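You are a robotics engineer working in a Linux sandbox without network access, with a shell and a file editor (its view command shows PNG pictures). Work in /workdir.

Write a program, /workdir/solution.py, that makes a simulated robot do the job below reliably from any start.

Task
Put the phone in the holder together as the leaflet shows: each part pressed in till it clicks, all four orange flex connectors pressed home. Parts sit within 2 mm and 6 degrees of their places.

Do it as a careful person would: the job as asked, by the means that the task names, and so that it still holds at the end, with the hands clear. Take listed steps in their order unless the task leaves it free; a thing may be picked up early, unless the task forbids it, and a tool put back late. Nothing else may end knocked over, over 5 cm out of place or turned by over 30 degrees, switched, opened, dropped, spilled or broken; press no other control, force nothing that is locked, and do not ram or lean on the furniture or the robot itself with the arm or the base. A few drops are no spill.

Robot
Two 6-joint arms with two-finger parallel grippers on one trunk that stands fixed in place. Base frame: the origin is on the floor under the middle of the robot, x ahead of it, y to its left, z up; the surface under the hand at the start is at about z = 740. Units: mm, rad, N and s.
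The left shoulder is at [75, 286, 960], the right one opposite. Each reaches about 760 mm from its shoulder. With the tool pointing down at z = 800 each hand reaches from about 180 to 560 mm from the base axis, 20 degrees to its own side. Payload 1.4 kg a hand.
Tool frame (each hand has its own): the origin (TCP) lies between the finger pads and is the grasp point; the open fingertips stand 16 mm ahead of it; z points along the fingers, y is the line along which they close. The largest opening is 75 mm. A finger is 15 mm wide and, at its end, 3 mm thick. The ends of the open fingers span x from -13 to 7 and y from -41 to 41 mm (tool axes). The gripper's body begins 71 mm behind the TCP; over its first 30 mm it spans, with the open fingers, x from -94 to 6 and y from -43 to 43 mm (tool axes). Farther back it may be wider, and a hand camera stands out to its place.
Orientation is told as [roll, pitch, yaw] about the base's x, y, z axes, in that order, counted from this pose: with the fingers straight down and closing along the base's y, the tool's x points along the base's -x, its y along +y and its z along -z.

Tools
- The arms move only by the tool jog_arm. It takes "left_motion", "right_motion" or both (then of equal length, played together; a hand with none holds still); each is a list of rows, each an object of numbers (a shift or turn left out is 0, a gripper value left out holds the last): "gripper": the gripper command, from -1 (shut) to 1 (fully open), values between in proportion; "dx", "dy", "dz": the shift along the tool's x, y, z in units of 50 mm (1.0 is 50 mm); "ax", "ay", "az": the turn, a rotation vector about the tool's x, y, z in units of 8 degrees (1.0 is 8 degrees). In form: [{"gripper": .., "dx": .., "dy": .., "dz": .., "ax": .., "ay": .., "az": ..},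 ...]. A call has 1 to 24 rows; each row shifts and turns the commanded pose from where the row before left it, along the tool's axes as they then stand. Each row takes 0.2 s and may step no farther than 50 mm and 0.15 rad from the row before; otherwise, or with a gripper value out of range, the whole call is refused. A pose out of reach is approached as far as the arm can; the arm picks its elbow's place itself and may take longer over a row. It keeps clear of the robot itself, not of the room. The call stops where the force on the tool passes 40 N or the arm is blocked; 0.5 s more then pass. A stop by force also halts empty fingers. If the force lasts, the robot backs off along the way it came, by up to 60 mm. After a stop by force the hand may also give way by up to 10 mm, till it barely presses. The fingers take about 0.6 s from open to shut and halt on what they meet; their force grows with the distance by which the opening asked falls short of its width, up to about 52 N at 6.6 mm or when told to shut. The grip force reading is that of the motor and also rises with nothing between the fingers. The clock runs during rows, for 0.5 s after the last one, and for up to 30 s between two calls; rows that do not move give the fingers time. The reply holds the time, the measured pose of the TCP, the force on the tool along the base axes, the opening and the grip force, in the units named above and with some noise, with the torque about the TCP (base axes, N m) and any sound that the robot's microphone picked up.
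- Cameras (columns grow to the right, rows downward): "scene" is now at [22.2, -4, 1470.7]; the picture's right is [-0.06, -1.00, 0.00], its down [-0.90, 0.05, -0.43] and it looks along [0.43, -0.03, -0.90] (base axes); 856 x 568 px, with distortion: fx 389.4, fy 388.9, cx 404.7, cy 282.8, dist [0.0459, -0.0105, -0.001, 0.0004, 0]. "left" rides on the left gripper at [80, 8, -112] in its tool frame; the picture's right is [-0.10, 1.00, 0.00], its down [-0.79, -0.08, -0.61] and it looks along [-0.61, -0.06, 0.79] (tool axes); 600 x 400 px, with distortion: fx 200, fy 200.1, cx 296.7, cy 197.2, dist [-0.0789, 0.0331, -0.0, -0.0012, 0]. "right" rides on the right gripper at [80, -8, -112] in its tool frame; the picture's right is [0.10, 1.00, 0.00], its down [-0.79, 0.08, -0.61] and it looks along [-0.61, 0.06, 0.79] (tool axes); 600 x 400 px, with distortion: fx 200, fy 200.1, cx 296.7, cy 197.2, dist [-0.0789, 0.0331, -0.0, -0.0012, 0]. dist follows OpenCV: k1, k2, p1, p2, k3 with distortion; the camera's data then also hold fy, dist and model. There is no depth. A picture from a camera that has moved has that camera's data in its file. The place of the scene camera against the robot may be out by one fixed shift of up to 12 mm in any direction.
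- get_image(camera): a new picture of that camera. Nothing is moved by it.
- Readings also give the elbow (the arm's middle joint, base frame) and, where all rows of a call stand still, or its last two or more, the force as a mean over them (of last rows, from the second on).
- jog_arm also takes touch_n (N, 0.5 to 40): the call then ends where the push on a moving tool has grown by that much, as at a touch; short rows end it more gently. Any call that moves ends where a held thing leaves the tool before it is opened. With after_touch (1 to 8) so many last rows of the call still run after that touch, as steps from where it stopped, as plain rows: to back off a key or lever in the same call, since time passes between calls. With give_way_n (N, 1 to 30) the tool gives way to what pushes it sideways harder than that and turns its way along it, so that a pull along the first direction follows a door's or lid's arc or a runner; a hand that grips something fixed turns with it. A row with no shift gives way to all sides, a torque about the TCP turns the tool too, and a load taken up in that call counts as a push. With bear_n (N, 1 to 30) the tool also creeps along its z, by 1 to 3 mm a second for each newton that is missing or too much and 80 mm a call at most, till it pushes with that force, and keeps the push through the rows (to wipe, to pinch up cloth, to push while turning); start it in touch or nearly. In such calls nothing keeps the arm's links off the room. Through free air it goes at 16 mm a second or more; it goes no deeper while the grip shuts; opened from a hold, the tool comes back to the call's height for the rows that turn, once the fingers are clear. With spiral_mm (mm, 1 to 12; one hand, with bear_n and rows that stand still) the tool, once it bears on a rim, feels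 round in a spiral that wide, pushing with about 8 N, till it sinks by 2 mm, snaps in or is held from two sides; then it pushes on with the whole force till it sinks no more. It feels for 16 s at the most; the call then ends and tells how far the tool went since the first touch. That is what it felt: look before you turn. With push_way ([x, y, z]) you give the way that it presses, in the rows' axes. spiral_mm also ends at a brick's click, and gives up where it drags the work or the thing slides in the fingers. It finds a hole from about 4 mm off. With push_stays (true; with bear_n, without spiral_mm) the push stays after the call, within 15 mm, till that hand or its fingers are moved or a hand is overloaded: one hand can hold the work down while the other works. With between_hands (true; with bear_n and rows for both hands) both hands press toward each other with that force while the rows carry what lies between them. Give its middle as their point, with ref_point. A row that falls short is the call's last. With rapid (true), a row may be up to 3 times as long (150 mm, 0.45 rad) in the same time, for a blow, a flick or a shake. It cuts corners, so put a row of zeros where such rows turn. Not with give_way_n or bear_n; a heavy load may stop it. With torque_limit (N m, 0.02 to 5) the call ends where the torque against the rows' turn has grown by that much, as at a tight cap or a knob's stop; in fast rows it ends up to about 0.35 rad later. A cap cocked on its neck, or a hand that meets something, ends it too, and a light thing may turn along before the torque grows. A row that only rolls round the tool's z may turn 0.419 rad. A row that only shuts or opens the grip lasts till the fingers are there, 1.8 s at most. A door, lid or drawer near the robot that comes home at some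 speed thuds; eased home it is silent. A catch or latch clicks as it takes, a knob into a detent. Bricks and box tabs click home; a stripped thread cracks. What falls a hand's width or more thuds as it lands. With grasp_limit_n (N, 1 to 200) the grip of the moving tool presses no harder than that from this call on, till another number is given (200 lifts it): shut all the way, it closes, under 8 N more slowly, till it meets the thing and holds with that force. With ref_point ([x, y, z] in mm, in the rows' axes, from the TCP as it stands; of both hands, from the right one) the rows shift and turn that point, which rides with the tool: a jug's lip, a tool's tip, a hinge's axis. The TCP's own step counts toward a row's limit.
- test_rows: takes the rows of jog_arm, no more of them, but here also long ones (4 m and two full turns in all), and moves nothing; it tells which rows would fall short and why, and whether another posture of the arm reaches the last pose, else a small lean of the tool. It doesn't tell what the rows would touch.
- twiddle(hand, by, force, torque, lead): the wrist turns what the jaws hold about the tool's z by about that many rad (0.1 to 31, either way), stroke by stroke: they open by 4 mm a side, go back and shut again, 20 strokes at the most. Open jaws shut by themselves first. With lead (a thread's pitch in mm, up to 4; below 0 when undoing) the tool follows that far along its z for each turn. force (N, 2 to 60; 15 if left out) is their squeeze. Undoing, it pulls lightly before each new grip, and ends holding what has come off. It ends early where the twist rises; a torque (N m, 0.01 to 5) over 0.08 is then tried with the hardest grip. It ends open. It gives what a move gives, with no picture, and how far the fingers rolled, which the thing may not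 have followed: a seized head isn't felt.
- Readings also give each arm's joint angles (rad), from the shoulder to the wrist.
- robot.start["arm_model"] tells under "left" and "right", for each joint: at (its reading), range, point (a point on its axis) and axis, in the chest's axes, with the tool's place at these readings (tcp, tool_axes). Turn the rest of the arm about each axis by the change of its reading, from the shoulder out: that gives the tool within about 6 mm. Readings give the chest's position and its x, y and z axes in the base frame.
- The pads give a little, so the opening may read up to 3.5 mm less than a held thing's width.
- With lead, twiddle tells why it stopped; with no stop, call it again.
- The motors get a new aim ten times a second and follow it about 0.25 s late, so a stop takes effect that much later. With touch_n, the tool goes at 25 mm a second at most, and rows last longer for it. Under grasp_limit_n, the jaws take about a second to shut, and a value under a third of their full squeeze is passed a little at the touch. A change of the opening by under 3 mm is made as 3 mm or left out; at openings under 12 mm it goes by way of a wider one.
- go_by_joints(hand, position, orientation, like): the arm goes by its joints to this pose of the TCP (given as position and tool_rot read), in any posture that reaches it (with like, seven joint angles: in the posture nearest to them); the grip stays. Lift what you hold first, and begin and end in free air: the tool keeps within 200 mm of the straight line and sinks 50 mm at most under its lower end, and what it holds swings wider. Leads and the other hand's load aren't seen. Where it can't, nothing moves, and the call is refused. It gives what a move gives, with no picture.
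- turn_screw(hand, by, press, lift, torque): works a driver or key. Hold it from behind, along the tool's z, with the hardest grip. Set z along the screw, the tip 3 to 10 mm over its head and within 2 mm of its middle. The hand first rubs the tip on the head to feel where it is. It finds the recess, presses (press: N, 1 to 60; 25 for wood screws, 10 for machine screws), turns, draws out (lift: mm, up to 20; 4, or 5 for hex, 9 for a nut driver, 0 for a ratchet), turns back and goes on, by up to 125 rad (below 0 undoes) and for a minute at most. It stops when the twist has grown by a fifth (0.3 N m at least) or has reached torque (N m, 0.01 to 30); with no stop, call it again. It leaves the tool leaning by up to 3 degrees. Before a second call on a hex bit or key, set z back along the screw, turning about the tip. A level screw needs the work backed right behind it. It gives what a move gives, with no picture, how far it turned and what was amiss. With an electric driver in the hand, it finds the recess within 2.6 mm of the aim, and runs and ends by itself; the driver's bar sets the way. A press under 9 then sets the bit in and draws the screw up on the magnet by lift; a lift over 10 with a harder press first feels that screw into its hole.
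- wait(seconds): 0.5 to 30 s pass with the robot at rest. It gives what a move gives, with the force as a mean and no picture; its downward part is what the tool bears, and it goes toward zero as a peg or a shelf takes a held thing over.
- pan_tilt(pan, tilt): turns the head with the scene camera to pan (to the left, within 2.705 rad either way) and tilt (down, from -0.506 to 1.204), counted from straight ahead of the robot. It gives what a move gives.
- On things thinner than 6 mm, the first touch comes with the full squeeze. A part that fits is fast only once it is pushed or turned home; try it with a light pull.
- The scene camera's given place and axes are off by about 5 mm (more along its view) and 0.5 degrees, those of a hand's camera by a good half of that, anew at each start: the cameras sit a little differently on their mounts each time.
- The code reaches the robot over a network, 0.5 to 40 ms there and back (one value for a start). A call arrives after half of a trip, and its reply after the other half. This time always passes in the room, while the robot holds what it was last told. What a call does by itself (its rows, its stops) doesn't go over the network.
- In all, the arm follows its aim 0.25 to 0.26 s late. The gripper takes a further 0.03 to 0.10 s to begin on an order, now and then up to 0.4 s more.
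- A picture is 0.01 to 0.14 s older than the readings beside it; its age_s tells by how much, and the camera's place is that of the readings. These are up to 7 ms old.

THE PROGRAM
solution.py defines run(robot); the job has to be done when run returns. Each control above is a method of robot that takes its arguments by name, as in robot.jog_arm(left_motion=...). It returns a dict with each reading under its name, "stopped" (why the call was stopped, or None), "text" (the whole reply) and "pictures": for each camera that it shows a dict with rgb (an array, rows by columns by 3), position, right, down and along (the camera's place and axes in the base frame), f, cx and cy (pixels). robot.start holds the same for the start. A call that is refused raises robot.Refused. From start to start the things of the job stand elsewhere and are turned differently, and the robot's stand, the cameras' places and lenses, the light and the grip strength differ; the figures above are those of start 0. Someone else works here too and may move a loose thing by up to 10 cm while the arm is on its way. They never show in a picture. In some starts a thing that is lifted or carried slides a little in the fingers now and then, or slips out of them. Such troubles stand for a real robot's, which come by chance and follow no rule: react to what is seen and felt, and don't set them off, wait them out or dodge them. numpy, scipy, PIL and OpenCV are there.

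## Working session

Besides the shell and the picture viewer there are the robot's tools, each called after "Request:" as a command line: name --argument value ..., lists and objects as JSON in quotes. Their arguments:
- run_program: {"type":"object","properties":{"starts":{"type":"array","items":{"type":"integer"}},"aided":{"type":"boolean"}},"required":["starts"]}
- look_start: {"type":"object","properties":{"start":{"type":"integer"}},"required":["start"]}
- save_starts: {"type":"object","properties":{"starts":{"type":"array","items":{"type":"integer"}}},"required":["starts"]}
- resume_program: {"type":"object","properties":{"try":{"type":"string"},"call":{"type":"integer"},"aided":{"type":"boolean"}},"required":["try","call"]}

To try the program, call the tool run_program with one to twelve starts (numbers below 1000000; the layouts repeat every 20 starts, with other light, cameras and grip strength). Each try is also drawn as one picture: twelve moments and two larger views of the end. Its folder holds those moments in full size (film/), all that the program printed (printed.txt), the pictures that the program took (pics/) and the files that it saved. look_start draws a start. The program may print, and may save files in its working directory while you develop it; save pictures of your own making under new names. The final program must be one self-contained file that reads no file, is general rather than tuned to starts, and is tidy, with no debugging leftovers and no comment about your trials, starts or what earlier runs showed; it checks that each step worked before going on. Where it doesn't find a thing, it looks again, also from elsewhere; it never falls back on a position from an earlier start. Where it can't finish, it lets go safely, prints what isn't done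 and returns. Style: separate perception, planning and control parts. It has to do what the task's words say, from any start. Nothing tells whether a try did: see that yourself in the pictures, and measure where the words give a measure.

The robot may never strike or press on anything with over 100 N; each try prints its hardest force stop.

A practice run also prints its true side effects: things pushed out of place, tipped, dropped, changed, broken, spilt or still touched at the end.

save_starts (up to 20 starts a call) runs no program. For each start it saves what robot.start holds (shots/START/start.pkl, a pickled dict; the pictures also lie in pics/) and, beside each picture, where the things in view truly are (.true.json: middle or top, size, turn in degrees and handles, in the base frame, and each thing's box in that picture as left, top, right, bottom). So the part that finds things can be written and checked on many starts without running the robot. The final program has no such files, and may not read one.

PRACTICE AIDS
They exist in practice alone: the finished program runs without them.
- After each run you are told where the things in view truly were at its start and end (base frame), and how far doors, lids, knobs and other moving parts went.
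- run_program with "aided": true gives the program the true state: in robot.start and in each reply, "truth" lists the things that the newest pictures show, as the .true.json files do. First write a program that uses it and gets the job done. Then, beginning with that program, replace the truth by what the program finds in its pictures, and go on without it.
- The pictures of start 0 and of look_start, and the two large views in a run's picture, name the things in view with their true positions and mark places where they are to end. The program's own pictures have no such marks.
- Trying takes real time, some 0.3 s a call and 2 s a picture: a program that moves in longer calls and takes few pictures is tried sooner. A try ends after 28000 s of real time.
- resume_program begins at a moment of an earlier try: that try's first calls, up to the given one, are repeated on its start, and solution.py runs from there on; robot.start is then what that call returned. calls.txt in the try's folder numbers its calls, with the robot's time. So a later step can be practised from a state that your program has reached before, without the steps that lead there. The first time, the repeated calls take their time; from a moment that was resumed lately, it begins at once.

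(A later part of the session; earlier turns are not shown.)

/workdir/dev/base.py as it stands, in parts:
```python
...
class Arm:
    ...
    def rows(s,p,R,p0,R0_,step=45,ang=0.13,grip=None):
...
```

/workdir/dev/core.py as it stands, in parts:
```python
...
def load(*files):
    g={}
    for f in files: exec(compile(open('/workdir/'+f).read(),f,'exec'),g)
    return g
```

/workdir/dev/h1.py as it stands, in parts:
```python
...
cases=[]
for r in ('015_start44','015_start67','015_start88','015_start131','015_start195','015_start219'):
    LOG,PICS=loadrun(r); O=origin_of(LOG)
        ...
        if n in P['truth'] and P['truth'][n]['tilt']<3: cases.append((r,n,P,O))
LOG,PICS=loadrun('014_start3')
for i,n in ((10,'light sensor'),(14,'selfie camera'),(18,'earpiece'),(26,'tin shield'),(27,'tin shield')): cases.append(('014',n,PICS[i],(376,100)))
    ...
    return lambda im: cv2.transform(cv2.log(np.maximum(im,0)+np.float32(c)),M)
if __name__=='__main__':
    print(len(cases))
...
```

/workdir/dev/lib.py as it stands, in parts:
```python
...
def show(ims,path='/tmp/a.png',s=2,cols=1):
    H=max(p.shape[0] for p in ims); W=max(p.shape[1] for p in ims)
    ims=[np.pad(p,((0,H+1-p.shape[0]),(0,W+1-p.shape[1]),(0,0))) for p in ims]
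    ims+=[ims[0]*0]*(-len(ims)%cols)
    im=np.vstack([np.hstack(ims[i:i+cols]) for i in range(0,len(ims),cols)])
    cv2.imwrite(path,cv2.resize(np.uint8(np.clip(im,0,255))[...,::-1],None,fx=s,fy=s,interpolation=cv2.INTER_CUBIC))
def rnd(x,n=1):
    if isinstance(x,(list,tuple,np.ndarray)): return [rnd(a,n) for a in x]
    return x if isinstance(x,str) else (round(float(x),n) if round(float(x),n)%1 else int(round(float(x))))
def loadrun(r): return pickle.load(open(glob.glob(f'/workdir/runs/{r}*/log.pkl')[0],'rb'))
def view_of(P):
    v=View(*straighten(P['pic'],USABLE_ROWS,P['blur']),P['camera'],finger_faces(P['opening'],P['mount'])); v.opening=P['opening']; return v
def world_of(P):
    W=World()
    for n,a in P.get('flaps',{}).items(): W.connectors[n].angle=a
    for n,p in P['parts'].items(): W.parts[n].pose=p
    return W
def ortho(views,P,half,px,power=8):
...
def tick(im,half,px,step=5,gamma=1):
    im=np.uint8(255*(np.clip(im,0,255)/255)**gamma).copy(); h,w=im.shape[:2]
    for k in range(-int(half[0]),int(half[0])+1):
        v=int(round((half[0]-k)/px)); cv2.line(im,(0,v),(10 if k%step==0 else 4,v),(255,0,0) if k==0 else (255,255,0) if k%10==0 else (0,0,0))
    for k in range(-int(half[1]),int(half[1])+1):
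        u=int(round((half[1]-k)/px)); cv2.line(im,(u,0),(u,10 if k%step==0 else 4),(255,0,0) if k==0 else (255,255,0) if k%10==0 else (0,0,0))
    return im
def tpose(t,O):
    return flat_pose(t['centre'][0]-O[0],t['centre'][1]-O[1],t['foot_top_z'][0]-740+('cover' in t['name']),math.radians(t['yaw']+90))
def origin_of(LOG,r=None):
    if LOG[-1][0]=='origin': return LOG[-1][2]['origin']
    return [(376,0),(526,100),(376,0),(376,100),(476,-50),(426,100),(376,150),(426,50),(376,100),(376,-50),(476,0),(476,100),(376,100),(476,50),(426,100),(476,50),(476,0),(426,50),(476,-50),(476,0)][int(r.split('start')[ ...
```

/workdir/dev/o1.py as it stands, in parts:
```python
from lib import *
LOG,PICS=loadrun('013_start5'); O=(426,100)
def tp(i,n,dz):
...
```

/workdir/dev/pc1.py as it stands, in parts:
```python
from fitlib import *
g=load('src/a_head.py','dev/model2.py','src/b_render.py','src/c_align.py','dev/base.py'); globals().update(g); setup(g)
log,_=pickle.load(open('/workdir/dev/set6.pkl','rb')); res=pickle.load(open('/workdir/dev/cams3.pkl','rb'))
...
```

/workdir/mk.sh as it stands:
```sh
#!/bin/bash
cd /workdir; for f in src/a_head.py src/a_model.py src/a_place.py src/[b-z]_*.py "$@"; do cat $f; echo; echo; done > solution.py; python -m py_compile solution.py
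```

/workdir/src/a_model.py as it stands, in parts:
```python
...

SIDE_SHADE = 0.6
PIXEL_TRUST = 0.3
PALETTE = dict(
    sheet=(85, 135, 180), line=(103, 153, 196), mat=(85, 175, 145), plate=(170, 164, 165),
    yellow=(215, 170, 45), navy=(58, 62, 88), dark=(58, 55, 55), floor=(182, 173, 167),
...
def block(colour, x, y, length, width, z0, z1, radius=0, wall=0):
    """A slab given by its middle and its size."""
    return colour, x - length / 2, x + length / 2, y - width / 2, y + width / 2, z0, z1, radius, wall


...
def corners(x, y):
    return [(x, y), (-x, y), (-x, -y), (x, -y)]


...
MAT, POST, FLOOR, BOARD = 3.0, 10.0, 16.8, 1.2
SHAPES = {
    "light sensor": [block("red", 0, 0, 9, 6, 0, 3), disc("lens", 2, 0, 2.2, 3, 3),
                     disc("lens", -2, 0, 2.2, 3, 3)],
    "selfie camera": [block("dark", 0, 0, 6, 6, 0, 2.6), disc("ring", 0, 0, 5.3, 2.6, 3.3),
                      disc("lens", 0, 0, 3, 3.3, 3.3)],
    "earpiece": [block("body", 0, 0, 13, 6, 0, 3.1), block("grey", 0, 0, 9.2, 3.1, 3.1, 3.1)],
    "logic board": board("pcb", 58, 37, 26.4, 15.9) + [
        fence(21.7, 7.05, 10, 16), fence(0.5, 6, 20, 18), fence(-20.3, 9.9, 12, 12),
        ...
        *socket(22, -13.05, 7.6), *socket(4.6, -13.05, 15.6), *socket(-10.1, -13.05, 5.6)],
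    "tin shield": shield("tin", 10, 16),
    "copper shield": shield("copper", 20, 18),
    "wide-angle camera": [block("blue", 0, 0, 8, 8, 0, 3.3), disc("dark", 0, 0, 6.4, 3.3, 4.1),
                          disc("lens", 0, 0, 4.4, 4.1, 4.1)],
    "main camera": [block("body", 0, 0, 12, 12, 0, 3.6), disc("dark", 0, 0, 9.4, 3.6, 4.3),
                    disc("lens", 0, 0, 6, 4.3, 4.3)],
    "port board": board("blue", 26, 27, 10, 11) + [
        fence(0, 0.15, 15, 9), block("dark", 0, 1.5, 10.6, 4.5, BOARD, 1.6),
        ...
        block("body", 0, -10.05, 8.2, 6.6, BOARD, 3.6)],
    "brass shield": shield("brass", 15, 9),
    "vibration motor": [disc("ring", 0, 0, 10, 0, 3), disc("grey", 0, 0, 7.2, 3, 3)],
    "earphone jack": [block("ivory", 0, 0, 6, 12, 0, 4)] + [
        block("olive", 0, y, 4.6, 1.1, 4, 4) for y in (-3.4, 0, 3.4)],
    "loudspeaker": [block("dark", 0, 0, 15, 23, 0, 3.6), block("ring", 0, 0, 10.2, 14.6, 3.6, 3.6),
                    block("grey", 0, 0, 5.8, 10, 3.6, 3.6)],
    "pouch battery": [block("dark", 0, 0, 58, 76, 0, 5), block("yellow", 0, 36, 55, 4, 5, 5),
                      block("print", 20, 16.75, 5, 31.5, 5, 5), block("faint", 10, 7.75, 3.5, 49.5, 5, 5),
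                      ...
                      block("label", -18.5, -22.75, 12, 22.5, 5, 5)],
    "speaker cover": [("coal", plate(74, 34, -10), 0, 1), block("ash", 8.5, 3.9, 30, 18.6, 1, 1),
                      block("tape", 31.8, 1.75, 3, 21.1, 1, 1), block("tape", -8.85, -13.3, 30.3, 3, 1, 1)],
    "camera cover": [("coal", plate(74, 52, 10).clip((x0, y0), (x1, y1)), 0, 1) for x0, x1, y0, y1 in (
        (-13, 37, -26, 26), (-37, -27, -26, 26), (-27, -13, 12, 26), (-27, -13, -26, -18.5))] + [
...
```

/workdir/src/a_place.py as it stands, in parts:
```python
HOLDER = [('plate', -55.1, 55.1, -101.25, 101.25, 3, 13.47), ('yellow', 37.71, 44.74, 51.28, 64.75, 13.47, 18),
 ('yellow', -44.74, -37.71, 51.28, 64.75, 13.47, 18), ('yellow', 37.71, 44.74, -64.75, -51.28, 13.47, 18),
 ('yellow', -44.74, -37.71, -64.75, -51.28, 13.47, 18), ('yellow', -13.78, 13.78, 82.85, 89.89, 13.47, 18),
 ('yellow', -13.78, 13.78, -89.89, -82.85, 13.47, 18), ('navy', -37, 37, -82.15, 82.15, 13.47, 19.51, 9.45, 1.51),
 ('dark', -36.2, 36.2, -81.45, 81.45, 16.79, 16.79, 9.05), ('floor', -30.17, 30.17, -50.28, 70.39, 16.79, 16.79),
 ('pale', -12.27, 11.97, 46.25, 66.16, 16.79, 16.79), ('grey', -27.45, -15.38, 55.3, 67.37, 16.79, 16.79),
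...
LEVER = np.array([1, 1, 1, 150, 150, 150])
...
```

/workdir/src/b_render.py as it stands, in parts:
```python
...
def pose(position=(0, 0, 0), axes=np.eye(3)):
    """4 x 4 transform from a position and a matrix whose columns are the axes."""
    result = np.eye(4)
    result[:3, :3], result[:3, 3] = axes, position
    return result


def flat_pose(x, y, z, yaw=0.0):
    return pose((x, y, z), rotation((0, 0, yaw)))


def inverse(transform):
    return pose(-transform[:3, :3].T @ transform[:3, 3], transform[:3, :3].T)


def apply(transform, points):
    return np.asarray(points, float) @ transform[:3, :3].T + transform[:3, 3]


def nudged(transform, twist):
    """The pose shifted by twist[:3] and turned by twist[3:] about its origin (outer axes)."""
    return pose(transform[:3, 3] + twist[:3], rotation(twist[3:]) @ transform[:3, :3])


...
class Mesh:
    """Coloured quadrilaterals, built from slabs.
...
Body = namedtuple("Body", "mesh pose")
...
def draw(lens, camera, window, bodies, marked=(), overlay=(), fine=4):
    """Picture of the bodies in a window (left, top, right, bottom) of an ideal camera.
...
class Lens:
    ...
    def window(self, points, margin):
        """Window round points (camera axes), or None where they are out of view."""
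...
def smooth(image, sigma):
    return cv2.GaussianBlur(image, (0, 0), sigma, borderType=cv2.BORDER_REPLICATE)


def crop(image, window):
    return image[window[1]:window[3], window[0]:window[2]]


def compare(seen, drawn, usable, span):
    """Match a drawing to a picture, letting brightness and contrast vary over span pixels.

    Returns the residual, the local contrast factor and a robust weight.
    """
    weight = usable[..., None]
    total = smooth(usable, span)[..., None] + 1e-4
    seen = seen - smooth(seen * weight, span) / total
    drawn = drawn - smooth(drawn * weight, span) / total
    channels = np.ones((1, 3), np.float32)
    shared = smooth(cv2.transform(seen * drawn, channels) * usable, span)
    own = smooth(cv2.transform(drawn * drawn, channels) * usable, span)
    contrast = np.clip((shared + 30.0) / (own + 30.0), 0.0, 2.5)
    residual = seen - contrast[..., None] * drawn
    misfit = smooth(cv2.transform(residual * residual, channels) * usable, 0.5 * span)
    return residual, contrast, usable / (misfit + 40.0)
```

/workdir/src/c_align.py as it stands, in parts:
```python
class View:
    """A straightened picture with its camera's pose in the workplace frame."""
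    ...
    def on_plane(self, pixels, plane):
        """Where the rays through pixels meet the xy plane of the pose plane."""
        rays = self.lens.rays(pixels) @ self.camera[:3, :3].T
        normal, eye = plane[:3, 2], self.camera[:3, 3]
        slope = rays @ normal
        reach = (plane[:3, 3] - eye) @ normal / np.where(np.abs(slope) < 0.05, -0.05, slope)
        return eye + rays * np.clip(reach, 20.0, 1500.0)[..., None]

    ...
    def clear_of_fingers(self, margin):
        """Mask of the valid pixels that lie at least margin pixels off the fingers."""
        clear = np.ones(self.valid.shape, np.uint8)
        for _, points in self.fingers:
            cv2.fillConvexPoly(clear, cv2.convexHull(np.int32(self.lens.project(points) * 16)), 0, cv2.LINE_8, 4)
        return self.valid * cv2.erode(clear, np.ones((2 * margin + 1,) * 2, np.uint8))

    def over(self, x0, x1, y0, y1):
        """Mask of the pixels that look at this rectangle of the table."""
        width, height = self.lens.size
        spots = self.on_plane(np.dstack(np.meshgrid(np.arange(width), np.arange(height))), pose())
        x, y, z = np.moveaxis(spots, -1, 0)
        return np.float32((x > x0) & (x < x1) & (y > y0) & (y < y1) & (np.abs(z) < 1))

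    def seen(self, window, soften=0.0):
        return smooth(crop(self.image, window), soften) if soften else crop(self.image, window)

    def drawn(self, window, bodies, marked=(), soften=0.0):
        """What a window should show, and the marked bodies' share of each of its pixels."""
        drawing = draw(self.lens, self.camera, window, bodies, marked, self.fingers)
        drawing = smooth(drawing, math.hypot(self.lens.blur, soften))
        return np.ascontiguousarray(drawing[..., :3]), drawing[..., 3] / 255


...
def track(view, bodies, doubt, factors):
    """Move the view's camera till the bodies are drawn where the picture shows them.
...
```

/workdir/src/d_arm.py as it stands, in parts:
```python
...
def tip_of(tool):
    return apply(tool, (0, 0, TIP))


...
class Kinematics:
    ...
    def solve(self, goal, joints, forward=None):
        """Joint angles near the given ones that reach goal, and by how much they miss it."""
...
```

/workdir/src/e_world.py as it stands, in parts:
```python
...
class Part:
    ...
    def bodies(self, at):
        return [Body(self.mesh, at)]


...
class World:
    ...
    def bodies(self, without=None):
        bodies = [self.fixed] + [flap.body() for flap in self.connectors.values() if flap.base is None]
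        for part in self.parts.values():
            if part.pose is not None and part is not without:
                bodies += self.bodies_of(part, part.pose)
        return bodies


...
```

```bash
cd /workdir && python - <<'E'
p='src/c_align.py'; s=open(p).read()
s=s.replace("""        return smooth(crop(self.image, window), soften) if soften else crop(self.image, window)
""","""        return tones(smooth(crop(self.image, window), soften) if soften else crop(self.image, window))
""").replace("return np.ascontiguousarray(drawing[..., :3]), drawing[..., 3] / 255","return tones(drawing[..., :3]), drawing[..., 3] / 255")
open(p,'w').write(s)
p='src/b_render.py'; s=open(p).read()
s=s.replace('''def compare(seen''','''def tones(image):
    """Colours on a log scale with brightness played down, so that shadows count for little."""
    return cv2.transform(cv2.log(np.maximum(image, 0) + np.float32(20)), TONE_MIX)


def compare(seen''')
open(p,'w').write(s)
p='src/a_model.py'; s=open(p).read()
s=s.replace("PIXEL_TRUST = 0.3\n","PIXEL_TRUST = 0.3\nTONE_MIX = np.float32(120 * (np.eye(3) - 0.5 / 3))\n").replace("SIDE_SHADE = 0.6","SIDE_SHADE = 0.5")
open(p,'w').write(s)
E
cat > dev/ba2.py <<'E'
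from lib import *
import scipy.sparse as sp, copy
# joint refinement of the fixed model and the cameras
POST_AT={'light sensor':(-115,275,5),'earpiece':(-114.8,215.3,-6.5),'selfie camera':(-115,155,8),'copper shield':(-61.9,157.9,7),'tin shield':(-62,225,-7.5),'main camera':(-62,290,9.7),
 'wide-angle camera':(-12,225,-5),'logic board':(45,170,-4),'camera cover':(52,280,3),'port board':(-112,-163,5),'brass shield':(-112,-228.5,-7.5),'vibration motor':(-112,-287,0),
 'loudspeaker':(-55,-166,-6.5),'earphone jack':(-55,-238.4,8.1),'pouch battery':(42,-183,3),'speaker cover':(42,-287,-4)}
KNOWN={'light sensor','selfie camera','wide-angle camera','logic board','camera cover','port board','vibration motor','pouch battery','speaker cover'}
W0=World()
names=[];x0=[];sig=[]
def par(n,v,s):
    if n not in names: names.append(n); x0.append(v); sig.append(s)
    return names.index(n)
spec=[]
for k,sl in enumerate(HOLDER+[('mat',-145,105,125,325,0,3),('mat',-145,105,-325,-125,0,3)]):
    ref=lambda ax,v,s=0.7:(par(f'{ax}{abs(v)}'+(sl[0][:2] if ax!='z' else ''),abs(v),s),np.sign(v))
    if len(sl)==4: spec.append((sl[0],[[ref('x',a),ref('y',b)] for a,b in sl[1]],ref('z',sl[2]),ref('z',sl[3])))
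    else:
        e=[ref('x',sl[1]),ref('x',sl[2]),ref('y',sl[3]),ref('y',sl[4]),ref('z',sl[5],0.5) if sl[5] not in (0,3) else float(sl[5]),ref('z',sl[6],0.5) if sl[6]!=3 else 3.0]
        e+=[float(v) for v in sl[7:8]]+[ref('w',v,0.2) for v in sl[8:9]]
        spec.append((sl[0],*e))
pidx={n:[par(f'P{n}{k}',v,(0.25 if n in KNOWN else 1.0) if k<2 else (0.3 if n in KNOWN else 2)) for k,v in enumerate(p)] for n,p in POST_AT.items()}
gx,gy,ph=par('gx',-10.2,1),par('gy',-10.4,1),par('post',10,0.2)
x0=np.array(x0,float); sig=np.array(sig)
def val(e,x):
    if isinstance(e,tuple): return x[e[0]]*e[1]
    if isinstance(e,list): return [val(a,x) for a in e]
    return e
def slabs(x):
    S=[tuple(val(e,x) for e in s) for s in spec]
    for n,i in pidx.items():
        a,b=W0.parts[n].size[:2]*0.7
        if n=='vibration motor': a=b=7
        S.append(('mat',apply(flat_pose(x[i[0]],x[i[1]],0,math.radians(x[i[2]])),np.c_[corners(a/2,b/2),[0]*4])[:,:2],3,x[ph]))
    return S+[block("line", x[gx] + 50 * k, 0, 0.8, 900, 0, 0) for k in range(-4, 4)]+[block("line", -40, x[gy] + 50 * k, 400, 0.8, 0, 0) for k in range(-7, 10)]
if __name__=='__main__':
  half=int(sys.argv[1]) if len(sys.argv)>1 else 0
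  views=[]
  for r,step in (('015_start44',2),('015_start67',2),('015_start88',2),('015_start131',2),('015_start195',2),('015_start219',2),('013_start5',5),('014_start3',3),('015_start0',3)):
    LOG,PICS=loadrun(r); O=origin_of(LOG,r)
    for i,P in enumerate(PICS):
        if P.get('tag')=='survey' or i in (0,5) or (i>9 and i%step==0 and (r[:3]!='013' or i<46)):
            v=view_of(P); W=world_of(P); v.tag=(r,i)
            for n,p in W.parts.items():
                if n in P['truth'] and (p.pose is None or abs(p.pose[1,3])>110): p.pose=tpose(P['truth'][n],O)
            B=W.bodies()[1:]
            cov=draw(v.lens,v.camera,v.whole,[],B)[...,3]
            v.usable=v.clear_of_fingers(3)*v.over(-190,120,-385,385)*cv2.erode(np.uint8(cov<1),np.ones((7,7),np.uint8))
            v.s=v.seen(v.whole); v.image=None; v.valid=None; views.append(v)
  del LOG,PICS
  print(len(views),'views',len(x0),'params',flush=True)
  x=x0.copy()
  if os.path.exists('ba2.pkl'):
    o=pickle.load(open('ba2.pkl','rb')); x=np.array([o['x'].get(n,v) for n,v in zip(names,x0)])
    for v in views: v.camera=o['cams'].get(v.tag,v.camera)
  grid=np.dstack(np.meshgrid(np.arange(600),np.arange(224)))
  def camjac(v,d):
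    gu=cv2.Scharr(d,-1,1,0,scale=1/32); gv=cv2.Scharr(d,-1,0,1,scale=1/32)
    arms=(v.on_plane(grid,pose((0,0,POST)))-v.camera[:3,3]).reshape(-1,3); A=v.camera[:3,:3]; loc=arms@A; J=0
    for k,g in ((0,gu),(1,gv)):
        sh=(A[:,k]-np.outer(loc[:,k]/loc[:,2],A[:,2]))*v.lens.f/loc[:,2:]
        J=J+np.float32(np.c_[sh,np.cross(arms,sh)])[:,None,:]*g.reshape(-1,3,1)
    return J.reshape(-1,6)
  for it in range(3):
    t0=time.time()
    M=Mesh(slabs(x)); B=[Body(M,pose())]; alt=[]
    for j in range(len(x)):
        h=1.5 if names[j][0]=='P' and names[j][-1]=='2' else 0.3
        ms=[Mesh(slabs(x+s*h*np.eye(len(x))[j])) for s in (1,-1)]
        S1,S2=slabs(x+h*np.eye(len(x))[j]),slabs(x)
        ch=[a for a,b in zip(S1,S2) if str(a)!=str(b)]
        alt.append((h,[[Body(m,pose())] for m in ms],Mesh(ch).quads.reshape(-1,3)))
    H=np.diag(sig**-2.); g=(x0-x)/sig**2; keep=[]; cost=0
    for v in views:
        for _ in range(3):
            d=v.drawn(v.whole,B)[0]; r,c,w=compare(v.s,d,v.usable,4); root=np.sqrt(w*0.1)
            Jc=camjac(v,d)*np.repeat((root*c).ravel(),3)[:,None]; rr=(r*root[...,None]).ravel()
            Hc=Jc.T@Jc+np.diag((LEVER/3.)**2)
            if _<2: v.camera=nudged(v.camera,np.linalg.solve(Hc,Jc.T@rr))
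        cost+=(rr**2).sum(); cols=[];rows=[];vals=[]
        for j,(h,bs,pts) in enumerate(alt):
            loc=apply(inverse(v.camera),pts); win=v.window(pts,4) if (loc[:,2]>20).all() else (v.whole if (loc[:,2]>20).any() and names[j][-2:] in('ma','gx','gy','st') else None)
            if not win: continue
            D=(v.drawn(win,bs[0])[0]-v.drawn(win,bs[1])[0])/(2*h)*crop(root*c,win)[...,None]
            yy,xx,cc=np.nonzero(np.abs(D)>1e-3)
            rows.append(((yy+win[1])*600+xx+win[0])*3+cc); cols.append(np.full(len(yy),j)); vals.append(D[yy,xx,cc])
        J=sp.csc_matrix((np.concatenate(vals),(np.concatenate(rows),np.concatenate(cols))),shape=(len(rr),len(x)))
        C=J.T@Jc; Hi=np.linalg.inv(Hc); gc=Jc.T@rr
        H+=(J.T@J).toarray()-C@Hi@C.T; g+=J.T@rr-C@Hi@gc; keep.append((Hi,C,gc))
    dx=np.linalg.solve(H,g); x=x+dx
    for v,(Hi,C,gc) in zip(views,keep): v.camera=nudged(v.camera,Hi@(gc-C.T@dx))
    print(it,'cost',int(cost),'t',int(time.time()-t0),'max',[(names[j],rnd(dx[j],2)) for j in np.argsort(-abs(dx))[:6]],flush=True)
    pickle.dump(dict(x=dict(zip(names,x)),sd=dict(zip(names,np.sqrt(np.diag(np.linalg.inv(H))))),cams={v.tag:v.camera for v in views}),open('ba2.pkl','wb'))
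  print(' '.join(f'{n}>{v:.2f}' for n,v in zip(names,x)))
E
cd dev; rm -f set6.pkl sfm.pkl; timeout 3000 python ba2.py
```

```text
110 views 163 params
0 cost 158728 t 52 max [('Pearphone jack2', -1.27), ('Pcopper shield1', 1.2), ('Ppouch battery0', -1.15), ('y81.45da', -1.11), ('Plogic board0', -0.97), ('Pbrass shield1', -0.96)]
1 cost 156002 t 54 max [('y50.28fl', 0.74), ('Pcopper shield1', 0.6), ('y70.39st', -0.59), ('x33.58st', -0.55), ('y80.44bl', -0.53), ('Pcopper shield2', -0.51)]
2 cost 155159 t 51 max [('x30.17fl', -0.58), ('Pearphone jack2', 0.47), ('x32.58st', 0.45), ('y60.83st', 0.45), ('y70.39fl', 0.43), ('y52.59bl', -0.42)]
x55.1pl>55.51 y101.25pl>101.61 z13.47>13.60 x37.71ye>37.35 x44.74ye>44.73 y51.28ye>51.41 y64.75ye>64.60 z18>18.22 x13.78ye>13.75 y82.85ye>82.30 y89.89ye>89.63 x37na>36.75 y82.15na>81.83 z19.51>19.67 w1.51na>1.32 x36.2da>34.98 y81.45da>80.48 z16.79>16.92 x30.17fl>30.07 y50.28fl>51.16 y70.39fl>71.16 x12.27pa>12.15 x11.97pa>11.87 y46.25pa>46.43 y66.16pa>66.18 x27.45gr>27.32 x15.38gr>15.49 y55.3gr>55.44 y67.37gr>67.24 x17.29da>17.38 x27.25da>27.14 y43.34da>43.19 y24.94da>24.92 x27.45da>27.22 x19.41da>19.59 x15.28li>15.44 x25.24li>25.08 y14.28li>14.16 y8.35li>8.19 y40.52li>40.28 y34.49li>34.40 x27.45li>27.35 x17.4li>17.59 x12.47or>12.28 y30.17or>30.11 x3.72or>3.34 y19.61or>20.14 x4.93or>4.67 y8.25or>8.00 y15.08or>14.75 x5.13or>4.85 y22.12or>22.07 y47.76or>47.38 x13.27or>13.07 x7.24or>7.40 y11.97or>12.18 x0.9wh>0.88 x11.16wh>11.23 y3.82wh>3.72 y13.88wh>14.01 x29.76st>29.96 x30.57st>30.74 y47.26st>47.07 y70.39st>69.93 z19.1>18.70 x30.87st>30.66 x30.06st>30.11 x30.17st>29.36 y70.59st>70.77 y71.29st>71.07 z18.9>18.71 y29.76st>29.80 y32.18st>32.28 z19.41>19.26 y50.58st>50.47 y47.46st>47.82 x32.58st>33.03 x33.58st>33.59 y50.78st>50.70 y60.83st>61.28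 z17.09>17.32 x12.57st>12.54 x27.65st>27.41 y71.39st>71.41 y80.14st>80.10 w0.45st>0.44 x4.32st>4.17 x24.74st>24.55 x13.27st>13.55 x21.22st>21.42 x33.48st>33.25 y64.55st>64.56 y52.08st>51.98 z18.1>18.16 w0.5st>0.51 x17.19st>17.16 x25.94st>25.77 y79.33st>79.18 y65.16st>65.14 x33.08st>33.09 x15.89st>15.99 y77.32st>77.09 y51.88st>51.62 x13.47bl>13.41 x14.48bl>14.55 y80.44bl>80.56 y52.59bl>52.47 z17.7>17.30 x145ma>144.74 x105ma>104.36 y125ma>125.39 y325ma>324.40 Plight sensor0>-114.83 Plight sensor1>274.86 Plight sensor2>4.95 Pearpiece0>-115.03 Pearpiece1>215.04 Pearpiece2>-5.98 Pselfie camera0>-114.98 Pselfie camera1>155.03 Pselfie camera2>8.07 Pcopper shield0>-62.07 Pcopper shield1>159.90 Pcopper shield2>6.04 Ptin shield0>-62.04 Ptin shield1>225.06 Ptin shield2>-7.35 Pmain camera0>-62.04 Pmain camera1>289.97 Pmain camera2>9.51 Pwide-angle camera0>-11.89 Pwide-angle camera1>225.03 Pwide-angle camera2>-4.99 Plogic board0>43.44 Plogic board1>169.88 Plogic board2>-4.10 Pcamera cover0>52.02 Pcamera cover1>280.11 Pcamera cover2>2.98 Pport board0>-112.20 Pport board1>-163.06 Pport board2>5.06 Pbrass shield0>-112.01 Pbrass shield1>-229.97 Pbrass shield2>-7.00 Pvibration motor0>-111.79 Pvibration motor1>-287.00 Pvibration motor2>0.03 Ploudspeaker0>-55.06 Ploudspeaker1>-166.95 Ploudspeaker2>-6.04 Pearphone jack0>-55.09 Pearphone jack1>-239.91 Pearphone jack2>7.71 Ppouch battery0>40.31 Ppouch battery1>-182.32 Ppouch battery2>2.94 Pspeaker cover0>40.98 Pspeaker cover1>-286.86 Pspeaker cover2>-3.93 gx>-10.29 gy>-10.34 post>9.75
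```

```bash
cd /workdir/dev && cat > q.py <<'E'
from ba2 import *
o=pickle.load(open('ba2.pkl','rb')); x=np.array([o['x'][n] for n in names]); B=[Body(Mesh(slabs(x)),pose())]
V=[];D=[]
for r in ('015_start44','015_start67','015_start88','015_start195','013_start5','014_start3','015_start0','015_start219'):
    LOG,PICS=loadrun(r)
    for i,P in enumerate(PICS[:10]):
        if i%5 and P['blur']<0.95:
            v=view_of(P); track(v,B,np.diag((3/LEVER)**2),(2,1,1)); V.append(v)
            d=View(v.lens,smooth(draw(v.lens,v.camera,v.whole,B,(),v.fingers),v.lens.blur)[...,:3].copy(),v.valid,v.camera,v.fingers); D.append(d)
h=(60,105)
show([tick(ortho(X,pose((0,0,17.5)),h,0.14,2),h,0.14,gamma=0.8) for X in (V,D)],s=1)
E
python q.py
```

```text
(no output)
```

View /tmp/a.png

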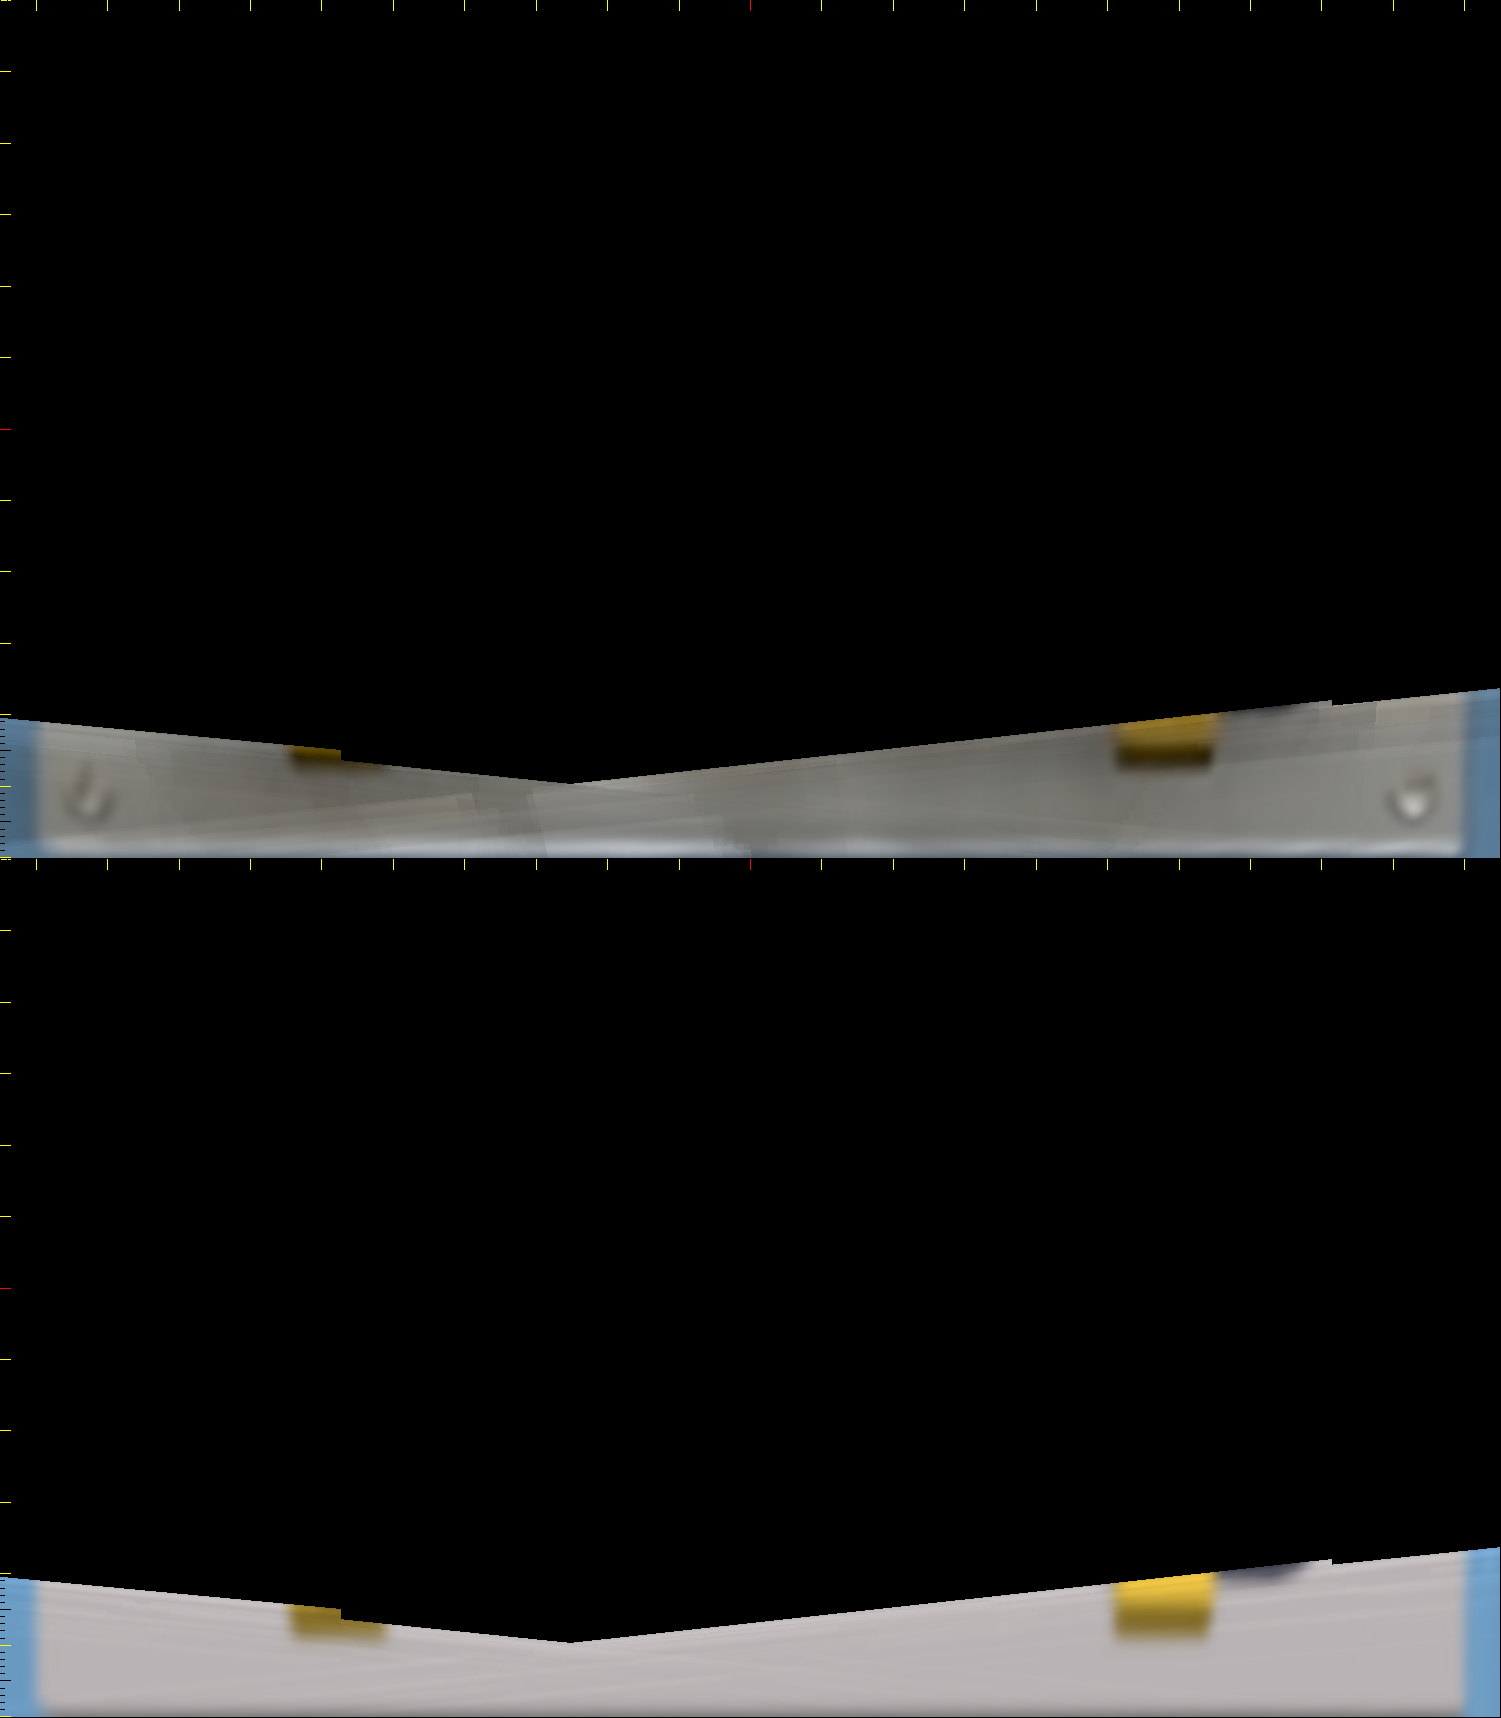

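```bash
cd /workdir/dev && cat > q.py <<'E'
from ba2 import *
o=pickle.load(open('ba2.pkl','rb')); x=np.array([o['x'][n] for n in names]); B=[Body(Mesh(slabs(x)),pose())]
V=[];D=[]
for r,idx in (('013_start5',range(11,22)),('014_start3',range(11,22)),('015_start0',[11,12,15,18,20,22])):
    LOG,PICS=loadrun(r)
    for i in idx:
        P=PICS[i]
        if abs(tip_of(P['camera']@inverse(P['mount']))[1])>100: continue
        BB=B+world_of(P).bodies()[1:]
        v=view_of(P); track(v,BB,np.diag((3/LEVER)**2),(2,1,1)); V.append(v)
        d=View(v.lens,smooth(draw(v.lens,v.camera,v.whole,BB,(),v.fingers),v.lens.blur)[...,:3].copy(),v.valid,v.camera,v.fingers); D.append(d)
h=(60,105)
show([tick(ortho(X,pose((0,0,17.5)),h,0.14,6),h,0.14,gamma=0.8) for X in (V,D)],s=1)
E
python q.py
```

```text
(no output)
```

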